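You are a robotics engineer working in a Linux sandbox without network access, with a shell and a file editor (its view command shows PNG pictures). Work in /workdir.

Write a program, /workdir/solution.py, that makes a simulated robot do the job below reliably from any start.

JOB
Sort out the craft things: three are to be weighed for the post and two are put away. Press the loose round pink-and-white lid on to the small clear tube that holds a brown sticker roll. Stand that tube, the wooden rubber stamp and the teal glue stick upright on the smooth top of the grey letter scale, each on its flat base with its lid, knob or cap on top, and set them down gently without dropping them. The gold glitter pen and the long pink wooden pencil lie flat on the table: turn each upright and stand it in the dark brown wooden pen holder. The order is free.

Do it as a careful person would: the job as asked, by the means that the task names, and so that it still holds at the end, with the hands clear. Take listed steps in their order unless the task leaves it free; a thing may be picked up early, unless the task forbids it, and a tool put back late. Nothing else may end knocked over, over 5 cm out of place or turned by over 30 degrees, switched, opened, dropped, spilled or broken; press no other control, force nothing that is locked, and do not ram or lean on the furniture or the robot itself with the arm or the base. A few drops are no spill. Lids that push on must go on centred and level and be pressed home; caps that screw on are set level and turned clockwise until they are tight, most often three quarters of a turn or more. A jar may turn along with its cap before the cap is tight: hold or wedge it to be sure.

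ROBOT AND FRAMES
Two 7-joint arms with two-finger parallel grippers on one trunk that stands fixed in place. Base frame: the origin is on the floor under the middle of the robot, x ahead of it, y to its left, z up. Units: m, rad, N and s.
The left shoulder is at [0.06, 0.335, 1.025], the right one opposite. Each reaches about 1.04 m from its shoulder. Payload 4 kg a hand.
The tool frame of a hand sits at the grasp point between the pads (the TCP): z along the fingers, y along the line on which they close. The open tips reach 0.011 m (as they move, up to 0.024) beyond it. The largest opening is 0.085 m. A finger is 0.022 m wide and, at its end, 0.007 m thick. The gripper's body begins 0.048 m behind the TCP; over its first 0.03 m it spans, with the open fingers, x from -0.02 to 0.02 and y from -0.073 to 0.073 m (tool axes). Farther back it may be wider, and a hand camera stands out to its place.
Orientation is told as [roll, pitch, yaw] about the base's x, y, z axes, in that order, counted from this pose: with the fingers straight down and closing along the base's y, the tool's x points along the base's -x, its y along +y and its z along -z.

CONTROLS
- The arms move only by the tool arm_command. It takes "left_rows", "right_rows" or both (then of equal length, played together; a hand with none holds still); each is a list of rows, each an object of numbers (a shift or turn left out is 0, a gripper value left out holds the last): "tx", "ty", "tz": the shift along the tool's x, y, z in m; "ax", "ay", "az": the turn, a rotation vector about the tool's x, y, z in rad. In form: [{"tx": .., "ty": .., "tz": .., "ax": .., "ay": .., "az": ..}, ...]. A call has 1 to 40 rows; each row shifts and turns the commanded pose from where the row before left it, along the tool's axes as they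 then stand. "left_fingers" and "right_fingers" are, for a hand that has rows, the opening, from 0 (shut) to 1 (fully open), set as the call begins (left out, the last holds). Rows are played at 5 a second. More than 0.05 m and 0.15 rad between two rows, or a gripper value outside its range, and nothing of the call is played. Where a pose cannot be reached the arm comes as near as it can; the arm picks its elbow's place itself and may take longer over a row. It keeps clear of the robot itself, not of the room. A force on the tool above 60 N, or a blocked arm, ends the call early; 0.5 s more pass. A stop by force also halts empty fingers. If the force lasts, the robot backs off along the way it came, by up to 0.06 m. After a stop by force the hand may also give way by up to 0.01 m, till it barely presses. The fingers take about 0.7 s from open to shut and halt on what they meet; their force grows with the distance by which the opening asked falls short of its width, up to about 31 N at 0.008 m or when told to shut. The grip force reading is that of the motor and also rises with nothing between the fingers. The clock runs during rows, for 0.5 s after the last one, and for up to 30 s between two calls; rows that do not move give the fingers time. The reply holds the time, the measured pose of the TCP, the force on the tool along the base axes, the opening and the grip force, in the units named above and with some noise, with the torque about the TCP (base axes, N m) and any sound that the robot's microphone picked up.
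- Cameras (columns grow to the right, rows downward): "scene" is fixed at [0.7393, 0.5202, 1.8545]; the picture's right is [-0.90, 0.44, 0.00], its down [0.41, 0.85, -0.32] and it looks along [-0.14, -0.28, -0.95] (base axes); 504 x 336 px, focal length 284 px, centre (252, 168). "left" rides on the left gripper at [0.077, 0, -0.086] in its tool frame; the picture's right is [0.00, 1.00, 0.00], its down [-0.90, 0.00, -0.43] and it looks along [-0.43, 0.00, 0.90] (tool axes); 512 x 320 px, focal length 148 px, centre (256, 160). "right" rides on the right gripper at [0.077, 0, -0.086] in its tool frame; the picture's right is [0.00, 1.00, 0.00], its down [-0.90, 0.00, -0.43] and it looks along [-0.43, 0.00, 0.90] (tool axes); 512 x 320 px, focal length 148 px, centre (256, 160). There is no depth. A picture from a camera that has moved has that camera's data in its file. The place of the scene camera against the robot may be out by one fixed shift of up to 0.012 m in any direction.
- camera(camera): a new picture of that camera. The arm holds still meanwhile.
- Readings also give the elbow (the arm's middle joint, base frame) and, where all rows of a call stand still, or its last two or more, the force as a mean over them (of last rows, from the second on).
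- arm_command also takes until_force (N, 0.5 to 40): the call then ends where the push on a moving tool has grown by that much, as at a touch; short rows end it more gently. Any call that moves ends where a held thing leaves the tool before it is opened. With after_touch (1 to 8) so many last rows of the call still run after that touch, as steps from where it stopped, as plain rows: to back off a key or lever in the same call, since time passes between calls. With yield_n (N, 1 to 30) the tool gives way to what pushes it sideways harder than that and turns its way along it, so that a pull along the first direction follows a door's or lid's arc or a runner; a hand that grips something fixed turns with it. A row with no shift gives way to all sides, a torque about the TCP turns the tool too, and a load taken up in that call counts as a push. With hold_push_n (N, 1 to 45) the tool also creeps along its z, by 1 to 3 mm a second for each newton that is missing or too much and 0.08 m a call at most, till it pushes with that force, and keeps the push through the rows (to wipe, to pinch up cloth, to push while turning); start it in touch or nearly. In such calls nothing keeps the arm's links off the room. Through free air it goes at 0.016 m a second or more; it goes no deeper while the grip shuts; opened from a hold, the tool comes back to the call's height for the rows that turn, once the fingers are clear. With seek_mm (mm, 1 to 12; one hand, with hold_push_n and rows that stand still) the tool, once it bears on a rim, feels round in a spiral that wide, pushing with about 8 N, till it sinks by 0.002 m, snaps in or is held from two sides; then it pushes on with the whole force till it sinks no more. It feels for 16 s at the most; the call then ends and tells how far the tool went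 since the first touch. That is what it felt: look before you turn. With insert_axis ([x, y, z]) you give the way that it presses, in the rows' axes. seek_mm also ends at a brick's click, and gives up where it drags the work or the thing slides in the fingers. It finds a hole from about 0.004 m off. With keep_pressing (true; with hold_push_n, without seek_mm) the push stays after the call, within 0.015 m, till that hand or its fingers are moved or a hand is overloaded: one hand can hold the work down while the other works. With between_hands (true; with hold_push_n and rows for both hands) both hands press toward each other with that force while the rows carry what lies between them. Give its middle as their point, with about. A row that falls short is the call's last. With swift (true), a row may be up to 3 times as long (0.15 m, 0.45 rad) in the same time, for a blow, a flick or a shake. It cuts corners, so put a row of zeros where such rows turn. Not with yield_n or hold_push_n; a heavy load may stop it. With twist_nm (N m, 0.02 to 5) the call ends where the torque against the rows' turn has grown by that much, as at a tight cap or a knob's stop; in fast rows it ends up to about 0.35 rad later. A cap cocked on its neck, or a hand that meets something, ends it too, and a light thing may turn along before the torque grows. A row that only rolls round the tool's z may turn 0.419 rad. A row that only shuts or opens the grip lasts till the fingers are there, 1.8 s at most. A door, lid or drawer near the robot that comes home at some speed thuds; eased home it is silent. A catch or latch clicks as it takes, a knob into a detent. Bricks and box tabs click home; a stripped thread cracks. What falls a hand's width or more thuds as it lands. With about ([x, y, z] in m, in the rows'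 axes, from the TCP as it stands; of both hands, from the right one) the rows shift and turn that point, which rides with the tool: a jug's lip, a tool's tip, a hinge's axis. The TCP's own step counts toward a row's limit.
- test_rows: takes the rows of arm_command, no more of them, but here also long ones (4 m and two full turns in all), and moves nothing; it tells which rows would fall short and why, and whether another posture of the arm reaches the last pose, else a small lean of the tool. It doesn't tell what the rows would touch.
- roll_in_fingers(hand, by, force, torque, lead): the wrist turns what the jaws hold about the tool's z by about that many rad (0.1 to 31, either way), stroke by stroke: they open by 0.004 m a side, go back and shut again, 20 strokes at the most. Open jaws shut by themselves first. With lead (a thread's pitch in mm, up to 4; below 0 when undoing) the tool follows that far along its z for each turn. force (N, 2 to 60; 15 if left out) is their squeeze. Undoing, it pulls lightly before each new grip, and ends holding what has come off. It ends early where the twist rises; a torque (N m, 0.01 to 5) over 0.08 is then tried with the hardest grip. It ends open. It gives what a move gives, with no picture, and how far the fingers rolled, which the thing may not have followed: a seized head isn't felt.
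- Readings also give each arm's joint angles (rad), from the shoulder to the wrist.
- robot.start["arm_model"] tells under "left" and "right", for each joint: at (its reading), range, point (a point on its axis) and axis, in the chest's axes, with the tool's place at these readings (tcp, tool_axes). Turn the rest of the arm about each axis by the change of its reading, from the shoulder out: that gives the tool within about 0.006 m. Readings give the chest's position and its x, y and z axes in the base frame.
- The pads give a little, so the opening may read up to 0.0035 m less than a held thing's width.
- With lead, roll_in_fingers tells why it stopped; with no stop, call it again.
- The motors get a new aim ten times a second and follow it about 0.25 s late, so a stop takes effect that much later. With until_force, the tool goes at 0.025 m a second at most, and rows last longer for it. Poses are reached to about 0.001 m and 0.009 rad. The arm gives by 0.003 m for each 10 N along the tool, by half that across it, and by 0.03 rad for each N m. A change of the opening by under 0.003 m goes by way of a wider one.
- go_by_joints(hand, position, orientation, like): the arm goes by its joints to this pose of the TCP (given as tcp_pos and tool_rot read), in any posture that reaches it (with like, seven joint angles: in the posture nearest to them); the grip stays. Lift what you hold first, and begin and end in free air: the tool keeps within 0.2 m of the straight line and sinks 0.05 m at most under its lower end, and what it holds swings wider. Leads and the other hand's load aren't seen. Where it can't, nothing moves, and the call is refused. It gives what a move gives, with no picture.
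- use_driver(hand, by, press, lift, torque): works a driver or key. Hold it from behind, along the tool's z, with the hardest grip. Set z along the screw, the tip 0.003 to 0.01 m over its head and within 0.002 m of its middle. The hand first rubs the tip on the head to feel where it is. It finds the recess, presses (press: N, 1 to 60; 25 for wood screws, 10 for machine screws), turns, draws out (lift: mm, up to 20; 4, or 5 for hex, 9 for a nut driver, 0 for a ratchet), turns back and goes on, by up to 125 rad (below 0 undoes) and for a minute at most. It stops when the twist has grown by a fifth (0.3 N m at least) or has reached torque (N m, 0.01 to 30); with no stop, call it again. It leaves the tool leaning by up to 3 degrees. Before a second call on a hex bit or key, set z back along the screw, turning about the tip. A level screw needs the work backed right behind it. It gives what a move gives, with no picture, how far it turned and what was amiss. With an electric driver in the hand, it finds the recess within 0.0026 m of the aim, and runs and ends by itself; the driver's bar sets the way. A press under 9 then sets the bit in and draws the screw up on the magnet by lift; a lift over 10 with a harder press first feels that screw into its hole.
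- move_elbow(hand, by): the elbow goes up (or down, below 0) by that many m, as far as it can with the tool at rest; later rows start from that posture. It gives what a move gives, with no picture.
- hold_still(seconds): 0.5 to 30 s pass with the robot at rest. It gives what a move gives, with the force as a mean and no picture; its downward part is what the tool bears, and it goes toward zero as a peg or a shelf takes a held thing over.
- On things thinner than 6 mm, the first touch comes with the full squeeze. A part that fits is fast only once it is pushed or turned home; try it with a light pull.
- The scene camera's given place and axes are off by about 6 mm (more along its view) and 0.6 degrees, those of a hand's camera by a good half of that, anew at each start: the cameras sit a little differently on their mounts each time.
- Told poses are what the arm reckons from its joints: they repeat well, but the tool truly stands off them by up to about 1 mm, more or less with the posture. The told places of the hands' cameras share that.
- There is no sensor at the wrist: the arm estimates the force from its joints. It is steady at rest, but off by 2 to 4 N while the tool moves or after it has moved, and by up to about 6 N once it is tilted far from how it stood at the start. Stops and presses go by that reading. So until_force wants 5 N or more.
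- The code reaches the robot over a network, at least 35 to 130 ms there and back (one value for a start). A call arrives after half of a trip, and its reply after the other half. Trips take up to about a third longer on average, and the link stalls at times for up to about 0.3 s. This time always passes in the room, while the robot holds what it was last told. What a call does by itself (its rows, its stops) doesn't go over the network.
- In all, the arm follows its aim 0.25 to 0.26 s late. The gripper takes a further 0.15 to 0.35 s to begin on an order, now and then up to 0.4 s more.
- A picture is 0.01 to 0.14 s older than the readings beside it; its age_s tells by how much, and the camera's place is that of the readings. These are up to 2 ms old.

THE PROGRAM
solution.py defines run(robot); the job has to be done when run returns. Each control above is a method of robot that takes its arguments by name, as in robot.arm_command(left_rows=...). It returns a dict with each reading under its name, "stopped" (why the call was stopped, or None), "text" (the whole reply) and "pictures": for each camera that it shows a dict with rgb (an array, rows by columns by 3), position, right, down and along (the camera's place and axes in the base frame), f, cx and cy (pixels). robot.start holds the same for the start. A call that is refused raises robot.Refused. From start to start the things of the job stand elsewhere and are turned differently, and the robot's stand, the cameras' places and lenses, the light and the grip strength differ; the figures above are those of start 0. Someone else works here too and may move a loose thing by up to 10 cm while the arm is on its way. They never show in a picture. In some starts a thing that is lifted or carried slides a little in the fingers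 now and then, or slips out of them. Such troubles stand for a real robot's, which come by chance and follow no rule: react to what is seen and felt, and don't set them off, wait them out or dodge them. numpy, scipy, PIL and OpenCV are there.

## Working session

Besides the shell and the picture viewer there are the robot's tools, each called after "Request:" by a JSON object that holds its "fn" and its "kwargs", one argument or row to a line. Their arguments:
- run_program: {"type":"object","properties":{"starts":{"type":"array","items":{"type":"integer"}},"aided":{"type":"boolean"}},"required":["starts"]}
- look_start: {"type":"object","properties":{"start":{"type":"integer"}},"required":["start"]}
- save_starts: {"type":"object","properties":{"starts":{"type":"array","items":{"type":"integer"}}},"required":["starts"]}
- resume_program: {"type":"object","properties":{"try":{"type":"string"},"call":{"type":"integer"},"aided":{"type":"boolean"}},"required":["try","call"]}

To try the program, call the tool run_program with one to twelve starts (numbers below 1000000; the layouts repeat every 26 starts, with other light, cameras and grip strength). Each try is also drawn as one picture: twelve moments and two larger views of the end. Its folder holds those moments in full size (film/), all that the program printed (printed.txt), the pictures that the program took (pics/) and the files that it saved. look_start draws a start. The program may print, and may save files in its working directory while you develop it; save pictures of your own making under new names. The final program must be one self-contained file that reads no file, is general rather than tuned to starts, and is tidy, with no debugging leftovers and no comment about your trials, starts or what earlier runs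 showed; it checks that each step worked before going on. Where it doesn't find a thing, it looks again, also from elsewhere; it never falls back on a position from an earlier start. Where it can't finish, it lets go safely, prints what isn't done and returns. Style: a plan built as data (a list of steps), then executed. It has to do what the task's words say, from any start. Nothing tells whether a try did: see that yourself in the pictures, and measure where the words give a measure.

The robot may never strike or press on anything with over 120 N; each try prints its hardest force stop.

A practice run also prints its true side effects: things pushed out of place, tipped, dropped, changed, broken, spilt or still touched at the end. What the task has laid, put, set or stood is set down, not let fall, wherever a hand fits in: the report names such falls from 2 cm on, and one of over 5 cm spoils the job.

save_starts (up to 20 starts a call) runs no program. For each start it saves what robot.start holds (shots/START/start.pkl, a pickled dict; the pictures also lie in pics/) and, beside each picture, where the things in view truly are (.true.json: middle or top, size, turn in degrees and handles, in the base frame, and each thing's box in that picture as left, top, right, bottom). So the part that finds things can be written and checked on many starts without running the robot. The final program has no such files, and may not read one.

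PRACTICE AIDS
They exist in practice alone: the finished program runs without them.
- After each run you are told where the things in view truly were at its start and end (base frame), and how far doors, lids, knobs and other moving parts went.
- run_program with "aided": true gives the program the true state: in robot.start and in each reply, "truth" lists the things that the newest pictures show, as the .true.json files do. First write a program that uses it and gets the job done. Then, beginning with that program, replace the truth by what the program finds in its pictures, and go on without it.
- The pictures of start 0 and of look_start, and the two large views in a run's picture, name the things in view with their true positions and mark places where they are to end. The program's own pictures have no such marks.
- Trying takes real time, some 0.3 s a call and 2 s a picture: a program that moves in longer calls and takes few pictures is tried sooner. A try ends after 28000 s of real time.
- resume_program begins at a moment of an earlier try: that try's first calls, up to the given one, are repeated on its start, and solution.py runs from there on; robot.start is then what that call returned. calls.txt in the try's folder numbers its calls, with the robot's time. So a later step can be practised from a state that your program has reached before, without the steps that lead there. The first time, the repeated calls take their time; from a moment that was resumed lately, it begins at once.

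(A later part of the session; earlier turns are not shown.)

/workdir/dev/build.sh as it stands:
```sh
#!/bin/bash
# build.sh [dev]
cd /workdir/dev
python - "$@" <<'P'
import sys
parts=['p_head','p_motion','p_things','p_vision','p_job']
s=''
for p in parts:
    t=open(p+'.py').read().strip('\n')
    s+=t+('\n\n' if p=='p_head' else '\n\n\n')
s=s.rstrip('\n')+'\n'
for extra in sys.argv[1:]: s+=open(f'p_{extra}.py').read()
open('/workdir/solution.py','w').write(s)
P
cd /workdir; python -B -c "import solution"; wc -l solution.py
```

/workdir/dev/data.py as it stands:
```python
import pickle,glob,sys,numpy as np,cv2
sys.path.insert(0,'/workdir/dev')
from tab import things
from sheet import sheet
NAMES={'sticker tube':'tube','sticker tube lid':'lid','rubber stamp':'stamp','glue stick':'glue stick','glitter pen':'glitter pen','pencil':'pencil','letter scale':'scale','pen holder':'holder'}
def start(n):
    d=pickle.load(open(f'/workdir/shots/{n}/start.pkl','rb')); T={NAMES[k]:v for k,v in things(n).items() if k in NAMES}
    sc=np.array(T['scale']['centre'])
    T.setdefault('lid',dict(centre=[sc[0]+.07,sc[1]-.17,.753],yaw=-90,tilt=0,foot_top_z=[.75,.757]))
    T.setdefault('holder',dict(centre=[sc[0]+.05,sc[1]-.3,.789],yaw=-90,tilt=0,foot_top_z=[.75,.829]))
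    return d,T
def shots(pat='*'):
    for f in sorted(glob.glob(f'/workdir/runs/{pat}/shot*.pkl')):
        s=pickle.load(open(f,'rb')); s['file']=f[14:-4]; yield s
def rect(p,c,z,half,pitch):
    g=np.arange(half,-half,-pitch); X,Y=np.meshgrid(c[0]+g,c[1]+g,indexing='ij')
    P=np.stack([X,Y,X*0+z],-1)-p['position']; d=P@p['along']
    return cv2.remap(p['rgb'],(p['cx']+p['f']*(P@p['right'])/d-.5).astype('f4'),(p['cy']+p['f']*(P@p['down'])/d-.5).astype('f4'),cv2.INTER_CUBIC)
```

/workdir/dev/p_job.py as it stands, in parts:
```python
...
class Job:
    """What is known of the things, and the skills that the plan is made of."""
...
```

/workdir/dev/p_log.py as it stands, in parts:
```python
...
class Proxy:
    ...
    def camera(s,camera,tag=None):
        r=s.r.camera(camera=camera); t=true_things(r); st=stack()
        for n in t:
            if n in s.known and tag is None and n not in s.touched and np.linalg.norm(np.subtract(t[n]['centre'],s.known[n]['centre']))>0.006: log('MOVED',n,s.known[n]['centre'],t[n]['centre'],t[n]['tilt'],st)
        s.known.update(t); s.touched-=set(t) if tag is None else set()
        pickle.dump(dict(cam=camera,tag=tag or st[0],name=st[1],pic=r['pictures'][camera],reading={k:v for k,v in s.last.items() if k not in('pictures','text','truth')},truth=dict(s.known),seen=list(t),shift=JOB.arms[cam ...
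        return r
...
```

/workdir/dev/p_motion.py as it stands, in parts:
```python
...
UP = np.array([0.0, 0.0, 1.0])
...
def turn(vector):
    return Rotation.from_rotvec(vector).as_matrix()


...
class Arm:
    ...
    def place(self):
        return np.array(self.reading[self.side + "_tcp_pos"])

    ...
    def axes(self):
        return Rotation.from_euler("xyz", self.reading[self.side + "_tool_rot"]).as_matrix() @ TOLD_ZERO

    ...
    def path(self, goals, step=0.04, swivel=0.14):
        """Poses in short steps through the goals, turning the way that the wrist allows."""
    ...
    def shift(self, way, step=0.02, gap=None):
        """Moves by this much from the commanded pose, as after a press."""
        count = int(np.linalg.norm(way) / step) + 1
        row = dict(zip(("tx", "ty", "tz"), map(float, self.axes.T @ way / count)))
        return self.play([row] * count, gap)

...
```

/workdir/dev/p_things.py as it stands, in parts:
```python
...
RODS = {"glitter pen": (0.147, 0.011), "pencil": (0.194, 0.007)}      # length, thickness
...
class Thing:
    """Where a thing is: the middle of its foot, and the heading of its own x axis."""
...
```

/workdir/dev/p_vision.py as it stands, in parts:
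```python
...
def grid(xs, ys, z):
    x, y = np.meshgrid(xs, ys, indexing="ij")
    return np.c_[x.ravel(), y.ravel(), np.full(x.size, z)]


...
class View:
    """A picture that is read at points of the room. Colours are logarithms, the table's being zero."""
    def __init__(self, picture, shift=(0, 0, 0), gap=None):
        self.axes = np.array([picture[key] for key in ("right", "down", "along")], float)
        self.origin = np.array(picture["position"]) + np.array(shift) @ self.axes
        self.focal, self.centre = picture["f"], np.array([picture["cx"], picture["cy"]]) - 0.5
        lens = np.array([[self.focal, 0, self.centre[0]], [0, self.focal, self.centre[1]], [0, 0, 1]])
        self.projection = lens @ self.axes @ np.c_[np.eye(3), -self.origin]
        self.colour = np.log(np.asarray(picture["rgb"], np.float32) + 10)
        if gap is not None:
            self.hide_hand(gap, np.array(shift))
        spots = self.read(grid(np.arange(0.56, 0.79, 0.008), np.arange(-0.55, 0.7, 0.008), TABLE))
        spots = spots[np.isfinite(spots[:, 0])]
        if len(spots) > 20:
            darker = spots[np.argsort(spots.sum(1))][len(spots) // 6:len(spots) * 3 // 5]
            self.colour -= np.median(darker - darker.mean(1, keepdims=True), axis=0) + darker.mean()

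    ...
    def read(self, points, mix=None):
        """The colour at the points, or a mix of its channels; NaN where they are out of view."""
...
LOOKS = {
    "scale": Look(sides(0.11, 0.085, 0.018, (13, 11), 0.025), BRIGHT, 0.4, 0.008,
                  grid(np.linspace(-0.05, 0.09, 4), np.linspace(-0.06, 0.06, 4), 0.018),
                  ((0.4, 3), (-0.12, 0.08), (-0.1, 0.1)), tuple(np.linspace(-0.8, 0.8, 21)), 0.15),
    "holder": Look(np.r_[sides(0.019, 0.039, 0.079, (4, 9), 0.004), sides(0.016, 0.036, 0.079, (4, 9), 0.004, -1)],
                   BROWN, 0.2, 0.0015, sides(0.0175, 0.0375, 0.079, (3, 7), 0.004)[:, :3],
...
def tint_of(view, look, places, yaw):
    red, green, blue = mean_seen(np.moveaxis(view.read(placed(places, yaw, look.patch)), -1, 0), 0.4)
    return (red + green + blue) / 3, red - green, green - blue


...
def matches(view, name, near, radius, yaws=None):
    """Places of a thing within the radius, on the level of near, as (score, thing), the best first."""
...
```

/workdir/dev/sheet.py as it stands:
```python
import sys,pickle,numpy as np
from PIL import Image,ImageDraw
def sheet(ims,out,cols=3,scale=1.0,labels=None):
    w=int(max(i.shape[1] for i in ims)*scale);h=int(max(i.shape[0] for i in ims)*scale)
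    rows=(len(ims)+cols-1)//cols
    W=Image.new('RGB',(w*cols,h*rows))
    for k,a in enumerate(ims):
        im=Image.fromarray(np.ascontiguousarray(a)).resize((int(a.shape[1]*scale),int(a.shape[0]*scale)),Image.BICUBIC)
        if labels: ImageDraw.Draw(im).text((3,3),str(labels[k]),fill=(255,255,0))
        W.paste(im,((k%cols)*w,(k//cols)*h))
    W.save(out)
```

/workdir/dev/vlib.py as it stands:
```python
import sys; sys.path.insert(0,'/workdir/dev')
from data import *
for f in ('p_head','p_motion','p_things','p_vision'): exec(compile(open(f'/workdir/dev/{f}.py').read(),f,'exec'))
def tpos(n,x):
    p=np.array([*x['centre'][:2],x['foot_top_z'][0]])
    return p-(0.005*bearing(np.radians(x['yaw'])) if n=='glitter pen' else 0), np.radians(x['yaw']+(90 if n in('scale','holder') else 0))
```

View /tmp/a.png

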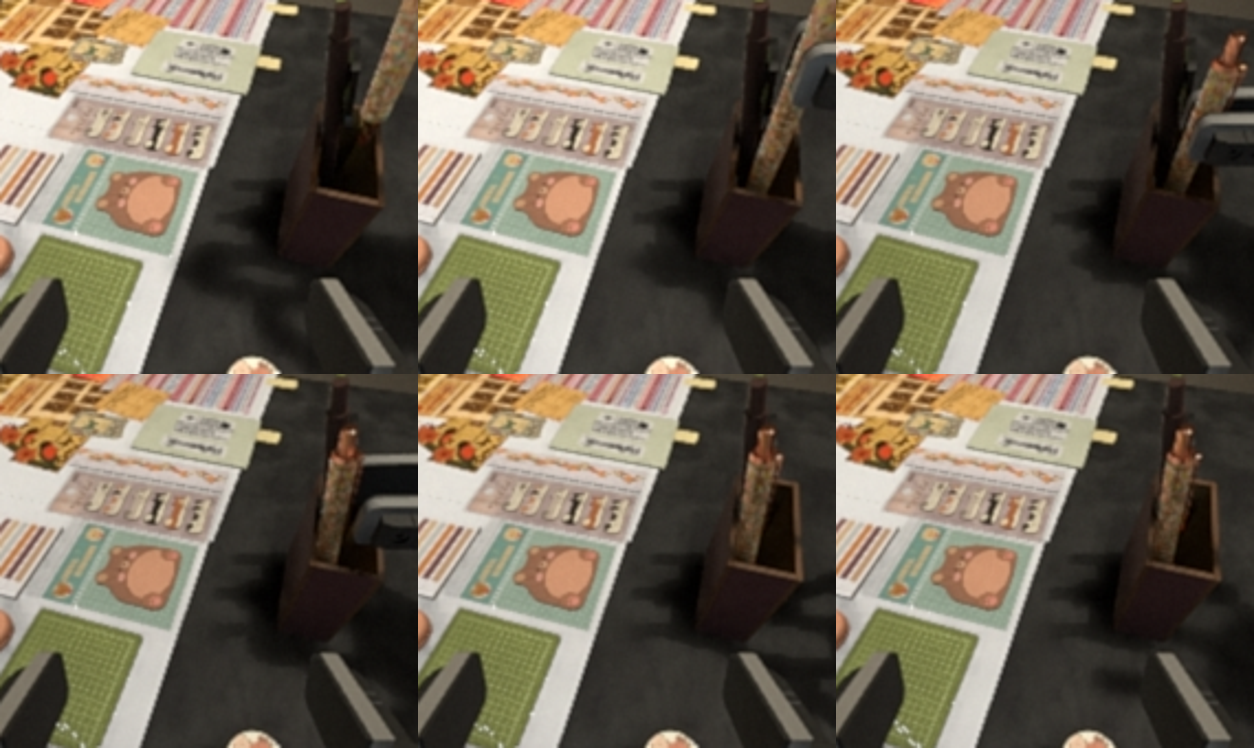

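```bash
cd /workdir/dev; cat > p_exp.py <<'E'


import pickle, sys
def run(robot):
    sys.stdout=open('out.txt','w',buffering=1)
    job=Job(robot); R,L=job.arms['right'],job.arms['left']
    H=np.array([0.68,-0.25,0.0]); n=[0]
    def snap(tag,cam='right'):
        r=robot.camera(camera=cam); t=r['truth']; t=t['things'] if isinstance(t,dict) else t
        pickle.dump(r['pictures'][cam],open(f'e{n[0]:02d}.pkl','wb')); n[0]+=1
        print(tag,r.get('time_s'),((R.place-H)*1000).round(),R.gap,[(x['name'][:5],((np.array(x['centre'])-H)*1000).round().tolist(),x['yaw'],x['tilt']) for x in t if 'yaw' in x and 'centre' in x and x['name'] in('glitter pen','book charm pen')])
    snap('start')
    for i in range(3): robot.hold_still(seconds=1); snap('wait')
    robot.hold_still(seconds=10); snap('wait')
    R.shift(-0.04*R.axes[:,2]); snap('back')
    robot.hold_still(seconds=10); snap('wait')
E
./build.sh exp
```

```text
979 solution.py
```

Request:
{"fn": "resume_program", "kwargs": {
  "try": "012_start21",
  "call": 56,
  "aided": true
}}

```text
start 21: the program ran to its end; ended at 147 s after 13 calls; force stops 0; side effects: none; picture: runs/015_start21/film.png
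truly, at the start (base frame, m): sticker tube middle [0.6, -0.12, 0.776], turned -90.0 degrees; rubber stamp middle [0.742, 0.405, 0.789], turned 78.0 degrees; letter scale pan top [0.648, 0.05, 0.768], turned -90.0 degrees; glue stick middle [0.629, 0.341, 0.798], turned 43.0 degrees; glitter pen middle [0.48, -0.439, 0.756], turned -90.0 degrees; pen holder top [0.68, -0.25, 0.753], turned -90.0 degrees; pencil middle [0.723, 0.552, 0.754], turned -134.0 degrees; sticker roll middle [0.6, -0.12, 0.776], turned -90.0 degrees; letter scale tare button middle [0.544, -0.005, 0.769], slid to -0.0 (shut 0.0, open 0.002); letter scale middle [0.63, 0.05, 0.759], turned -90.0 degrees; book charm pen middle [0.688, -0.259, 0.828], turned -160.0 degrees; gel pen middle [0.69, -0.283, 0.824], turned 170.0 degrees; pen holder middle [0.68, -0.25, 0.789], turned -90.0 degrees; sticker tube lid middle [0.7, -0.12, 0.753], turned -90.0 degrees
truly, at the end (base frame, m): sticker tube middle [0.6, -0.12, 0.776], turned -90.0 degrees; rubber stamp middle [0.742, 0.405, 0.789], turned 78.0 degrees; letter scale pan top [0.648, 0.05, 0.768], turned -90.0 degrees; glue stick middle [0.629, 0.341, 0.798], turned 43.0 degrees; glitter pen middle [0.687, -0.22, 0.821], turned -162.0 degrees; pen holder top [0.68, -0.25, 0.753], turned -90.0 degrees; pencil middle [0.723, 0.552, 0.754], turned -134.0 degrees; book charm pen middle [0.687, -0.246, 0.825], turned -133.0 degrees; pen button middle [0.706, -0.214, 0.892], slid to -0.0 (shut 0.0, open 0.004); gel pen middle [0.69, -0.283, 0.824], turned 169.0 degrees; pen holder middle [0.68, -0.25, 0.789], turned -90.0 degrees; sticker roll middle [0.6, -0.12, 0.776], turned -90.0 degrees; sticker tube lid middle [0.7, -0.12, 0.753],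 turned -90.0 degrees; bear sticky note pack middle [0.826, -0.23, 0.752], turned -90.0 degrees; wrapped craft mat middle [0.831, -0.139, 0.751], turned -91.0 degrees; cat index tab pack middle [0.846, -0.307, 0.752], turned -89.0 degrees
truly, parts that move: letter scale tare button slides from 0 (shut) to 2 (open) mm: -0 at the start, -0 to -0 on the way, -0 at the end; pen button slides from 0 (shut) to 4 (open) mm: -0 at the start, -0 to -0 on the way, -0 at the end
```

```bash
cd /workdir/runs/015_start21; cat out.txt | sed 's/\.0\b//g'; python - <<'E'
import pickle,glob,sys
sys.path.insert(0,'/workdir/dev')
from sheet import sheet
sheet([pickle.load(open(f,'rb'))['rgb'][100:300,156:356] for f in sorted(glob.glob('e*.pkl'))][0:6:2],'/tmp/a.png',3,2)
E
```

```text
start None [-13.  22. 866.] 0.0203 [('glitt', [7, 27, 821], -169, 76), ('book ', [8, -9, 827], -158, 74)]
wait None [-13.  22. 866.] 0.0203 [('glitt', [7, 27, 821], -169, 76), ('book ', [8, -9, 827], -158, 74)]
wait None [-13.  22. 866.] 0.0203 [('glitt', [7, 27, 821], -169, 76), ('book ', [8, -9, 827], -158, 74)]
wait None [-13.  22. 866.] 0.0203 [('glitt', [7, 27, 821], -169, 76), ('book ', [8, -9, 827], -158, 74)]
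wait None [-13.  22. 866.] 0.0203 [('glitt', [7, 28, 821], -169, 76), ('book ', [8, -9, 827], -158, 74)]
back None [-53.  16. 871.] 0.0203 [('glitt', [7, 30, 821], -162, 76), ('book ', [7, 4, 825], -133, 73)]
wait None [-53.  16. 871.] 0.0203 [('glitt', [7, 30, 821], -162, 76), ('book ', [7, 4, 825], -133, 73)]
```

View /tmp/a.png

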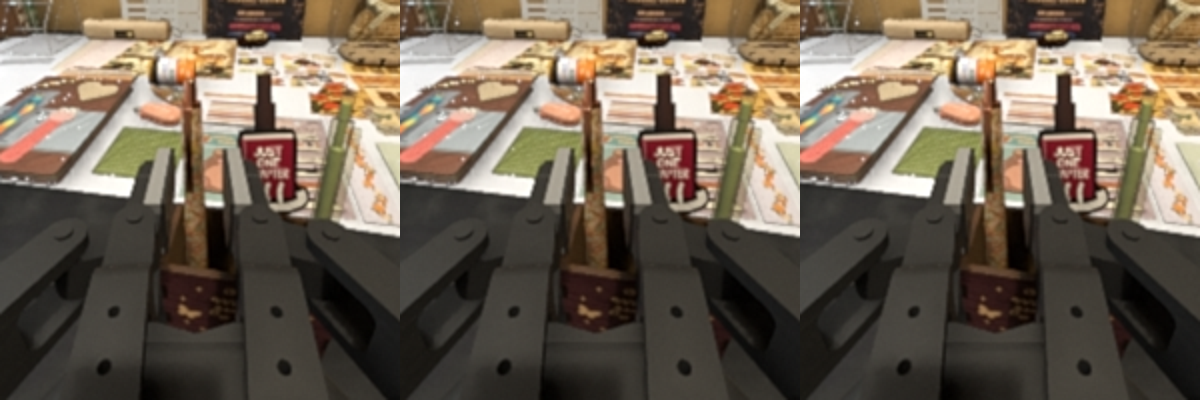

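```bash
cd /workdir/runs; for s in 27 29; do echo == $s; head -34 012_start$s/out.txt | grep -v -E "loc (scale|lid|tube|stamp|glue)" | cut -c1-170; done; cd ../dev; cat t17.py; cat t7.py
```

```text
== 27
  12.0 #1 sketch ['pencil']
  37.8 #5 shift left [-0.6  4.3  0. ]
  57.6 #9 shift right [ 0.3 -1.9  0. ]
  62.2 #10 loc holder right [0.3 1.5] 0.5
  64.3 #11 BADLOC glitter pen right [-0.9  3.5] 0.4
  67.3 #12 BADLOC pencil right [ 287.  -791.5] -4.5
  89.4 #17 loc holder right [0.7 0.9] 0.5
  89.4 #17 warm 0.008
  91.6 #17 MOVED glitter pen [0.756, -0.464, 0.756] [0.767, -0.439, 0.756] 0 ('locate<pick', 'glitter pen')
  91.6 #18 BADLOC glitter pen right [ -3.2 -10. ] 2.4
  96.8 #18 MOVED glitter pen [0.767, -0.439, 0.756] [0.787, -0.393, 0.756] 0 ('pick<stow', 'glitter pen')
stand the glitter pen in the holder: the glitter pen is no longer under the hand
 100.1 #20 loc holder right [0.7 1.1] 0.6
 100.1 #20 warm 0.007
 113.7 #25 loc glitter pen right [2.5 2. ] 2.0
 120.7 #26 STOPPED stopped in row 2 (right hand): the arm was blocked (hand on something outside); the commanded pose is now the measured one ('pick<stow', 'glitter pen')
stand the glitter pen in the holder: the right arm fell short (stopped in row 2 (right hand): the arm was blocked (hand on something outside); the commanded pose is now t
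 123.8 #27 loc holder right [0.6 1.6] 0.1
 123.8 #27 warm 0.009
 126.2 #28 loc glitter pen right [1.1 2.3] 0.2
 135.5 #30 held glitter pen gripped gap 0.0108 [-29.6   0.1  14.4] [0.787, -0.392, 0.756] tilt 0
 137.0 #31 held glitter pen check gap 0.0108 [-29.7   0.7  14.5] [0.787, -0.393, 0.786] tilt 0
 143.7 #32 held glitter pen check gap 0.0103 [-30.1  -0.1  13.8] [0.762, -0.269, 0.919] tilt 83
 151.4 #33 held glitter pen check gap 0.0103 [-29.5  -0.6  14.9] [0.781, -0.268, 0.824] tilt 83
 160.9 #33 MOVED holder [0.783, -0.292, 0.79] [0.777, -0.288, 0.789] 0 ('locate', 'holder')
 160.9 #34 loc holder right [0.4 1. ] 0.4
 160.9 #34 warm 0.009
 162.4 #35 loc holder right [0.3 0.7] 1.1
== 29
  12.0 #1 sketch ['pencil', 'glitter pen']
  35.7 #5 shift left [ 2.1 -1.   0. ]
  54.2 #9 shift right [0.9 1.  0. ]
  58.7 #10 loc holder right [2.4 0.3] 0.2
  60.9 #11 BADLOC pencil right [ -71.4 -710.5] 76.6
  75.2 #16 BADLOC glitter pen left [ 55.8 691.4] 103.6
  81.2 #17 loc holder right [2.2 0.4] 0.2
  81.2 #17 warm 0.008
  87.1 #18 BADLOC glitter pen left [ 56.3 692.1] 103.4
  94.6 #20 held glitter pen gripped gap 0.0067 [-89.7 687.7  15.6] [0.49, -0.185, 0.756] tilt 0
  96.0 #21 SLID glitter pen check gap 0.0067 [-89.9 687.9  46.4] [0.49, -0.185, 0.756] tilt 0
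 104.1 #22 SLID glitter pen check gap 0.0067 [-224.3  120.4  -95.9] [0.49, -0.185, 0.756] tilt 0
 110.9 #23 SLID glitter pen check gap 0.0067 [-136.3  118.4 -126.4] [0.49, -0.185, 0.756] tilt 0
 124.2 #23 MOVED pencil [0.687, -0.226, 0.85] [0.698, -0.227, 0.846] 77 ('locate', 'holder')
 124.2 #24 BADLOC holder right [3.6 0.1] 0.5
 124.2 #24 warm 0.019
 126.3 #25 loc holder right [ 2.5 -0.1] 0.6
 126.3 #25 warm 0.023
 129.9 #27 BADLOC pencil right [-211.8   16.9] 78.3
 139.5 #29 held pencil gripped gap 0.0102 [-27.2 210.5 -71.6] [0.698, -0.227, 0.846] tilt 77
 140.9 #30 SLID pencil check gap 0.0102 [-27.1 210.4 -41.2] [0.698, -0.227, 0.846] tilt 77
 146.9 #31 SLID pencil check gap 0.0102 [-160.9   -8.8   64.7] [0.698, -0.227, 0.846] tilt 77
 153.6 #32 SLID pencil check gap 0.0102 [-67.3  -7.4  34. ] [0.698, -0.227, 0.846] tilt 77
 155.7 #32 HEARD ['heard: click'] ('grip<let_go', 'pencil')
 160.8 #32 MOVED glitter pen [0.687, -0.237, 0.877] [0.69, -0.236, 0.83] 78 ('locate', 'holder')
 160.8 #33 BADLOC holder right [ 3.6 -0.3] 0.0
 160.8 #33 warm 0.032
from vlib import *
import vlib
np.set_printoptions(linewidth=220,suppress=True)
out={n:[] for n in RODS}; W={}
for s in shots(sys.argv[1]):
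    n=s['name']
    if not(s['tag']=='find' or s['tag'].startswith('locate')) or not s.get('reading') or n not in(*RODS,'holder'): continue
    p,y=tpos(n,s['truth'][n]); v=View(s['pic'],s.get('shift',(0,0,0)),gap=s['reading'][s['cam']+'_finger_gap'])
    if p[2]>0.752 or np.linalg.norm((v.origin-p)[:2])>0.04: continue
    if n=='holder':
        h=matches(v,'holder',p,0.02)[0][1]; W.setdefault(s['file'].split('/')[0],[]).append(round(1000*warm_width(v,h,1))); continue
    vlib.DEBUG=[]; c=matches(v,n,p,0.012); t=c[0][1]
    out[n].append([c[0][0],(t.place-p)@bearing(y)*1000,(vlib.DEBUG[0]*np.cos(t.yaw-y)) if vlib.DEBUG else 0])
for n,a in out.items(): print(n); print(np.array(a).T.round(2)[:3 if n!='pencil' else 2])
print(list(W.values()))
# hand pictures: target + neighbours
from vlib import *
import collections,time,vlib
np.set_printoptions(linewidth=200,suppress=True)
res=collections.defaultdict(list); tm=collections.Counter(); rng=np.random.default_rng(0)
rows=[]
for s in shots(sys.argv[1]):
    if s['tag'] in('find','close') and s.get('reading'):
        v=View(s['pic'],gap=s['reading'][s['cam']+'_finger_gap']); T=s['truth']
        for n in ([s['name']] if s['tag']=='close' else LOOKS):
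            if len(sys.argv)>2 and n not in sys.argv[2:]: continue
            x=T[n]; p,y=tpos(n,x); look=n
            if n=='tube' and T['lid']['centre'][2]>0.79: look='lid'; p,y=tpos('lid',T['lid'])
            elif p[2]>0.752 or x['tilt']>5: continue
            if T['tube']['centre'][2]>0.79 and n=='tube': continue
            d=np.linalg.norm((p-v.origin)[:2])
            if d>0.25: continue
            key=(n if look==n else 'closed',s['tag'] if n==s['name'] else 'nb')
            t=time.time(); vlib.DEBUG=[]
            c=matches(v,look,p+np.r_[rng.uniform(-.005,.005,2),0],0.015 if s['tag']=='close' else 0.13); tm[key]+=time.time()-t
            good=[x for x in c if np.linalg.norm(x[1].place-p)<0.015]; bad=[x for x in c if np.linalg.norm(x[1].place-p)>=0.015]
            g=good[0][0] if good else 0; b=bad[0][0] if bad else 0
            e=(good[0][1].place-p) if good else np.full(3,np.nan); dy=np.degrees(wrap(good[0][1].yaw-y)) if good else np.nan
            rows.append(dict(run=s['file'].split('/')[0],file=s['file'],cam=s['cam'],key=key,g=g,b=b,e=e,dy=dy,axes=v.axes,rel=p-v.origin,yaw=y,dbg=vlib.DEBUG))
            res[key].append([g,b,*(v.axes[:2]@e*1000),dy])
            if key[1]!='nb' and (g<0.6 or b>0.4) or b>max(g,0.4): print(s['file'],key,round(g,2),round(b,2),(bad[0][1].place-p)[:2].round(3) if bad else '')
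for k in sorted(res):
    r=np.array(res[k]); print(k,len(r),'t',round(tm[k]/len(r),2),'g',np.percentile(r[:,0],[0,10,50]).round(2),'b',r[:,1].max().round(2),'err',np.nanmax(abs(r[:,2:4]),0).round(1))
pickle.dump(rows,open('rows.pkl','wb'))
```

```bash
cd /workdir/dev; python - <<'E'
from vlib import *
L=lambda st,n:pickle.load(open(f'/workdir/runs/012_start{st}/shot{n:03d}.pkl','rb'))
S=[L(27,0),L(29,0),L(27,11),L(29,10),L(29,15),L(27,24),L(27,25),L(27,26)]
sheet([s['pic']['rgb'] for s in S],'/tmp/a.png',2,1.2,[str((s['tag'],s['name'])) for s in S])
for s in S[-3:]: print(s['reading']['right_tcp_pos'],s['reading']['right_tool_rot'],s['truth']['glitter pen']['centre'],s['truth']['glitter pen']['yaw'],s['truth']['holder']['centre'])
E
```

```text
[0.7519, -0.3836, 0.8488] [0.007, 0.442, 3.07] [0.787, -0.393, 0.756] -136.0 [0.78, -0.3, 0.789]
[0.8064, -0.3742, 0.8069] [0.004, 0.201, -2.333] [0.787, -0.393, 0.756] -136.0 [0.78, -0.3, 0.789]
[0.7429, -0.3004, 0.8985] [0.02, 0.457, -3.087] [0.787, -0.393, 0.756] -136.0 [0.781, -0.297, 0.789]
```

View /tmp/a.png

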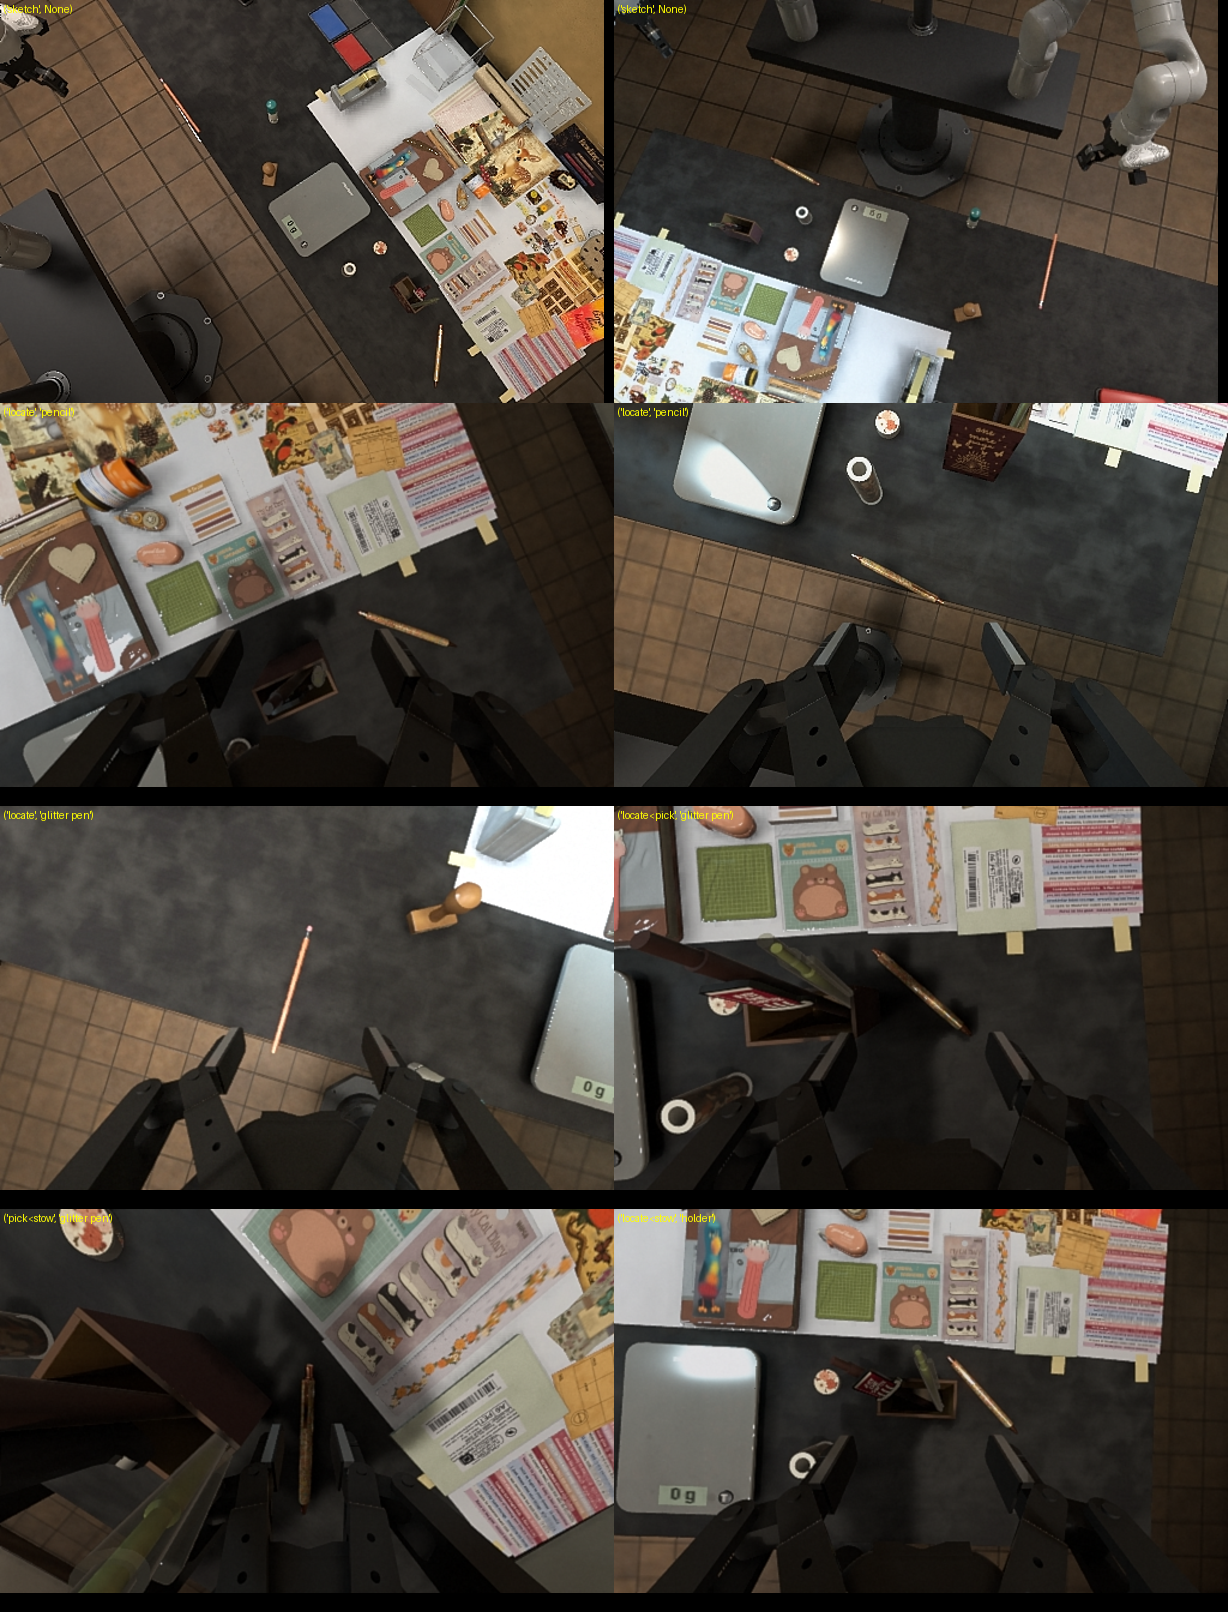

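```bash
cd /workdir/dev; export OMP_NUM_THREADS=1 OPENBLAS_NUM_THREADS=1; cat > t19.py <<'E'
# cache of rod views
from vlib import *
out=[]
for n in range(46):
    d,T=start(n)
    for k in RODS:
        if k in T: out.append(dict(file=f's{n}',cam='scene',pic=d['pictures']['scene'],name=k,truth=T,shift=(0,0,0),gap=None))
for pat in ('007_*','008_*','010_*','011_*','012_*'):
  for s in shots(pat):
    T=s['truth']
    for k in RODS:
        if k not in T or T[k]['centre'][2]>0.76: continue
        if s['cam']=='scene':
            if s['file'].endswith('000'): out.append(dict(file=s['file'],cam='scene',pic=s['pic'],name=k,truth=T,shift=(0,0,0),gap=None))
        elif s.get('reading') and (s['tag']=='find' or s['tag'].startswith('locate')) and k in s.get('seen',[k]):
            p=s['pic']
            if np.linalg.norm(np.subtract(p['position'],T[k]['centre'])[:2])<0.1 and p['along'][2]<-0.97:
                out.append(dict(file=s['file'],cam='hand',pic=p,name=k,truth=T,shift=s.get('shift',(0,0,0)),gap=s['reading'][s['cam']+'_finger_gap'],aim=s['name']))
pickle.dump(out,open('rods.pkl','wb')); print(len(out))
E
python t19.py; cat > t20.py <<'E'
from vlib import *
np.set_printoptions(linewidth=220,suppress=True)
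R={}
for s in pickle.load(open('rods.pkl','rb')):
    v=View(s['pic'],s['shift'],s['gap']); k=s['name']; p,y=tpos(k,s['truth'][k]); o=[n for n in RODS if n!=k][0]
    c=matches(v,k,p,0.02,[y]); c2=matches(v,o,p,0.02,[y])
    own=c[0][0] if c else 0; riv=c2[0][0] if c2 else 0
    t=c[0][1] if c else Thing(k,p,y)
    tint=np.ravel(tint_of(v,LOOKS['glitter pen'],t.place[None],t.yaw))
    R.setdefault((s['cam'],k),[]).append([own,riv,own-riv,*tint,tint[1]-tint[2]])
    if own<riv+0.1 and s['cam']=='hand': print(s['file'],k,round(own,2),round(riv,2),tint.round(2))
for k,a in R.items(): print(k,len(a)); print(np.percentile(a,[0,3,10,50,90,97,100],axis=0).T.round(2))
E
python t20.py
```

```text
287
010_start11/shot001 glitter pen 1.01 0.94 [0.74 0.2  0.23]
012_start19/shot017 glitter pen 1.03 0.97 [1.07 0.22 0.28]
012_start20/shot017 glitter pen 1.02 0.93 [0.37 0.28 0.42]
012_start21/shot061 glitter pen 0.56 0.6 [0.96 0.11 0.13]
012_start21/shot087 pencil 0.58 0.71 [0.68 0.32 0.17]
012_start21/shot094 glitter pen 0.43 0.47 [0.79 0.13 0.14]
012_start21/shot094 pencil 0.46 0.43 [0.86 0.27 0.15]
012_start21/shot105 pencil 0.57 0.69 [0.74 0.3  0.14]
012_start21/shot113 glitter pen 0.42 0.47 [0.82 0.13 0.14]
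012_start21/shot113 pencil 0.46 0.42 [0.85 0.28 0.16]
012_start22/shot028 pencil 1.0 1.02 [0.85 0.34 0.25]
012_start27/shot101 pencil 0.46 0.44 [0.94 0.26 0.26]
012_start27/shot109 pencil 0.55 0.46 [0.96 0.29 0.26]
012_start27/shot130 pencil 0.41 0.46 [0.98 0.37 0.21]
012_start27/shot136 glitter pen 0.41 0.32 [0.3  0.17 0.12]
012_start27/shot137 glitter pen 0.09 0.03 [0.08 0.12 0.13]
012_start27/shot140 glitter pen 0.55 0.52 [0.88 0.17 0.11]
012_start27/shot146 glitter pen 0.28 0.37 [0.42 0.17 0.13]
012_start29/shot010 glitter pen 0.62 0.77 [0.67 0.27 0.4 ]
012_start30/shot017 glitter pen 1.03 0.95 [0.98 0.13 0.21]
('scene', 'glitter pen') 77
[[ 0.    0.03  0.55  1.01  1.03  1.03  1.03]
 [ 0.    0.09  0.38  0.57  0.75  0.81  0.86]
 [-0.72 -0.4  -0.09  0.39  0.58  0.71  1.01]
 [-0.02  0.79  0.81  1.04  1.31  1.4   1.45]
 [-0.08 -0.06  0.04  0.14  0.17  0.21  0.23]
 [-0.06  0.02  0.1   0.22  0.29  0.32  0.37]
 [-0.18 -0.16 -0.13 -0.09 -0.05 -0.02  0.  ]]
('scene', 'pencil') 77
[[ 0.52  0.66  0.87  1.02  1.03  1.03  1.03]
 [ 0.    0.26  0.32  0.51  0.51  0.52  0.61]
 [ 0.    0.13  0.36  0.51  0.69  0.77  1.01]
 [ 0.35  0.86  0.99  1.15  1.24  1.31  1.34]
 [-0.08  0.04  0.09  0.23  0.28  0.33  0.42]
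 [-0.02  0.04  0.07  0.12  0.16  0.19  0.22]
 [-0.1  -0.06  0.01  0.1   0.15  0.17  0.2 ]]
('hand', 'glitter pen') 65
[[ 0.09  0.4   0.57  1.02  1.03  1.03  1.03]
 [ 0.03  0.25  0.34  0.58  0.8   0.94  0.97]
 [-0.16 -0.05  0.06  0.37  0.6   0.68  0.79]
 [ 0.08  0.36  0.67  0.88  1.05  1.15  1.47]
 [-0.01  0.06  0.09  0.17  0.23  0.26  0.28]
 [ 0.1   0.12  0.13  0.23  0.32  0.41  0.46]
 [-0.21 -0.14 -0.13 -0.07 -0.02  0.05  0.07]]
('hand', 'pencil') 68
[[ 0.41  0.46  0.57  1.02  1.03  1.03  1.03]
 [ 0.    0.04  0.18  0.51  0.51  0.69  1.02]
 [-0.13 -0.05  0.07  0.51  0.62  0.9   1.02]
 [ 0.68  0.76  0.87  1.03  1.12  1.16  1.2 ]
 [-0.12 -0.05  0.03  0.24  0.37  0.4   0.41]
 [ 0.    0.06  0.11  0.2   0.26  0.26  0.28]
 [-0.2  -0.14 -0.1   0.02  0.14  0.16  0.16]]
```

```bash
cd /workdir/dev; cat > t21.py <<'E'
from vlib import *
D=pickle.load(open('rods.pkl','rb')); cam=sys.argv[1]
cols=[]
for k in RODS:
    ims=[]; seen=set()
    for s in D:
        if s['cam']!=cam or s['name']!=k: continue
        p,y=tpos(k,s['truth'][k]); key=(s['file'].split('/')[0],round(p[0],2),round(p[1],2))
        if key in seen or p[2]>0.752 or s['file'].startswith(('012_start21/shot0[6-9]','012_start27/shot1')): continue
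        if cam=='scene' and p[0]>0.56: continue
        seen.add(key)
        v=View(s['pic'],s['shift']); v.colour=np.float32(s['pic']['rgb'])
        g=grid(np.arange(-0.13,0.13,0.0005),np.arange(-0.013,0.013,0.0005),0.005).reshape(520,52,3).transpose(1,0,2)
        im=np.nan_to_num(v.read(p+g@turn(y*UP).T)).clip(0,255).astype('u1').copy(); cv2.putText(im,s['file'][-10:].replace('/shot','.'),(0,10),0,0.35,(255,255,0)); ims.append(im)
    cols.append(ims[-30:])
n=max(map(len,cols))
cv2.imwrite('/tmp/a.png',np.hstack([np.vstack(c+[c[0]*0]*(n-len(c))) for c in cols])[...,::-1])
E
python t21.py hand
```

```text
(no output)
```

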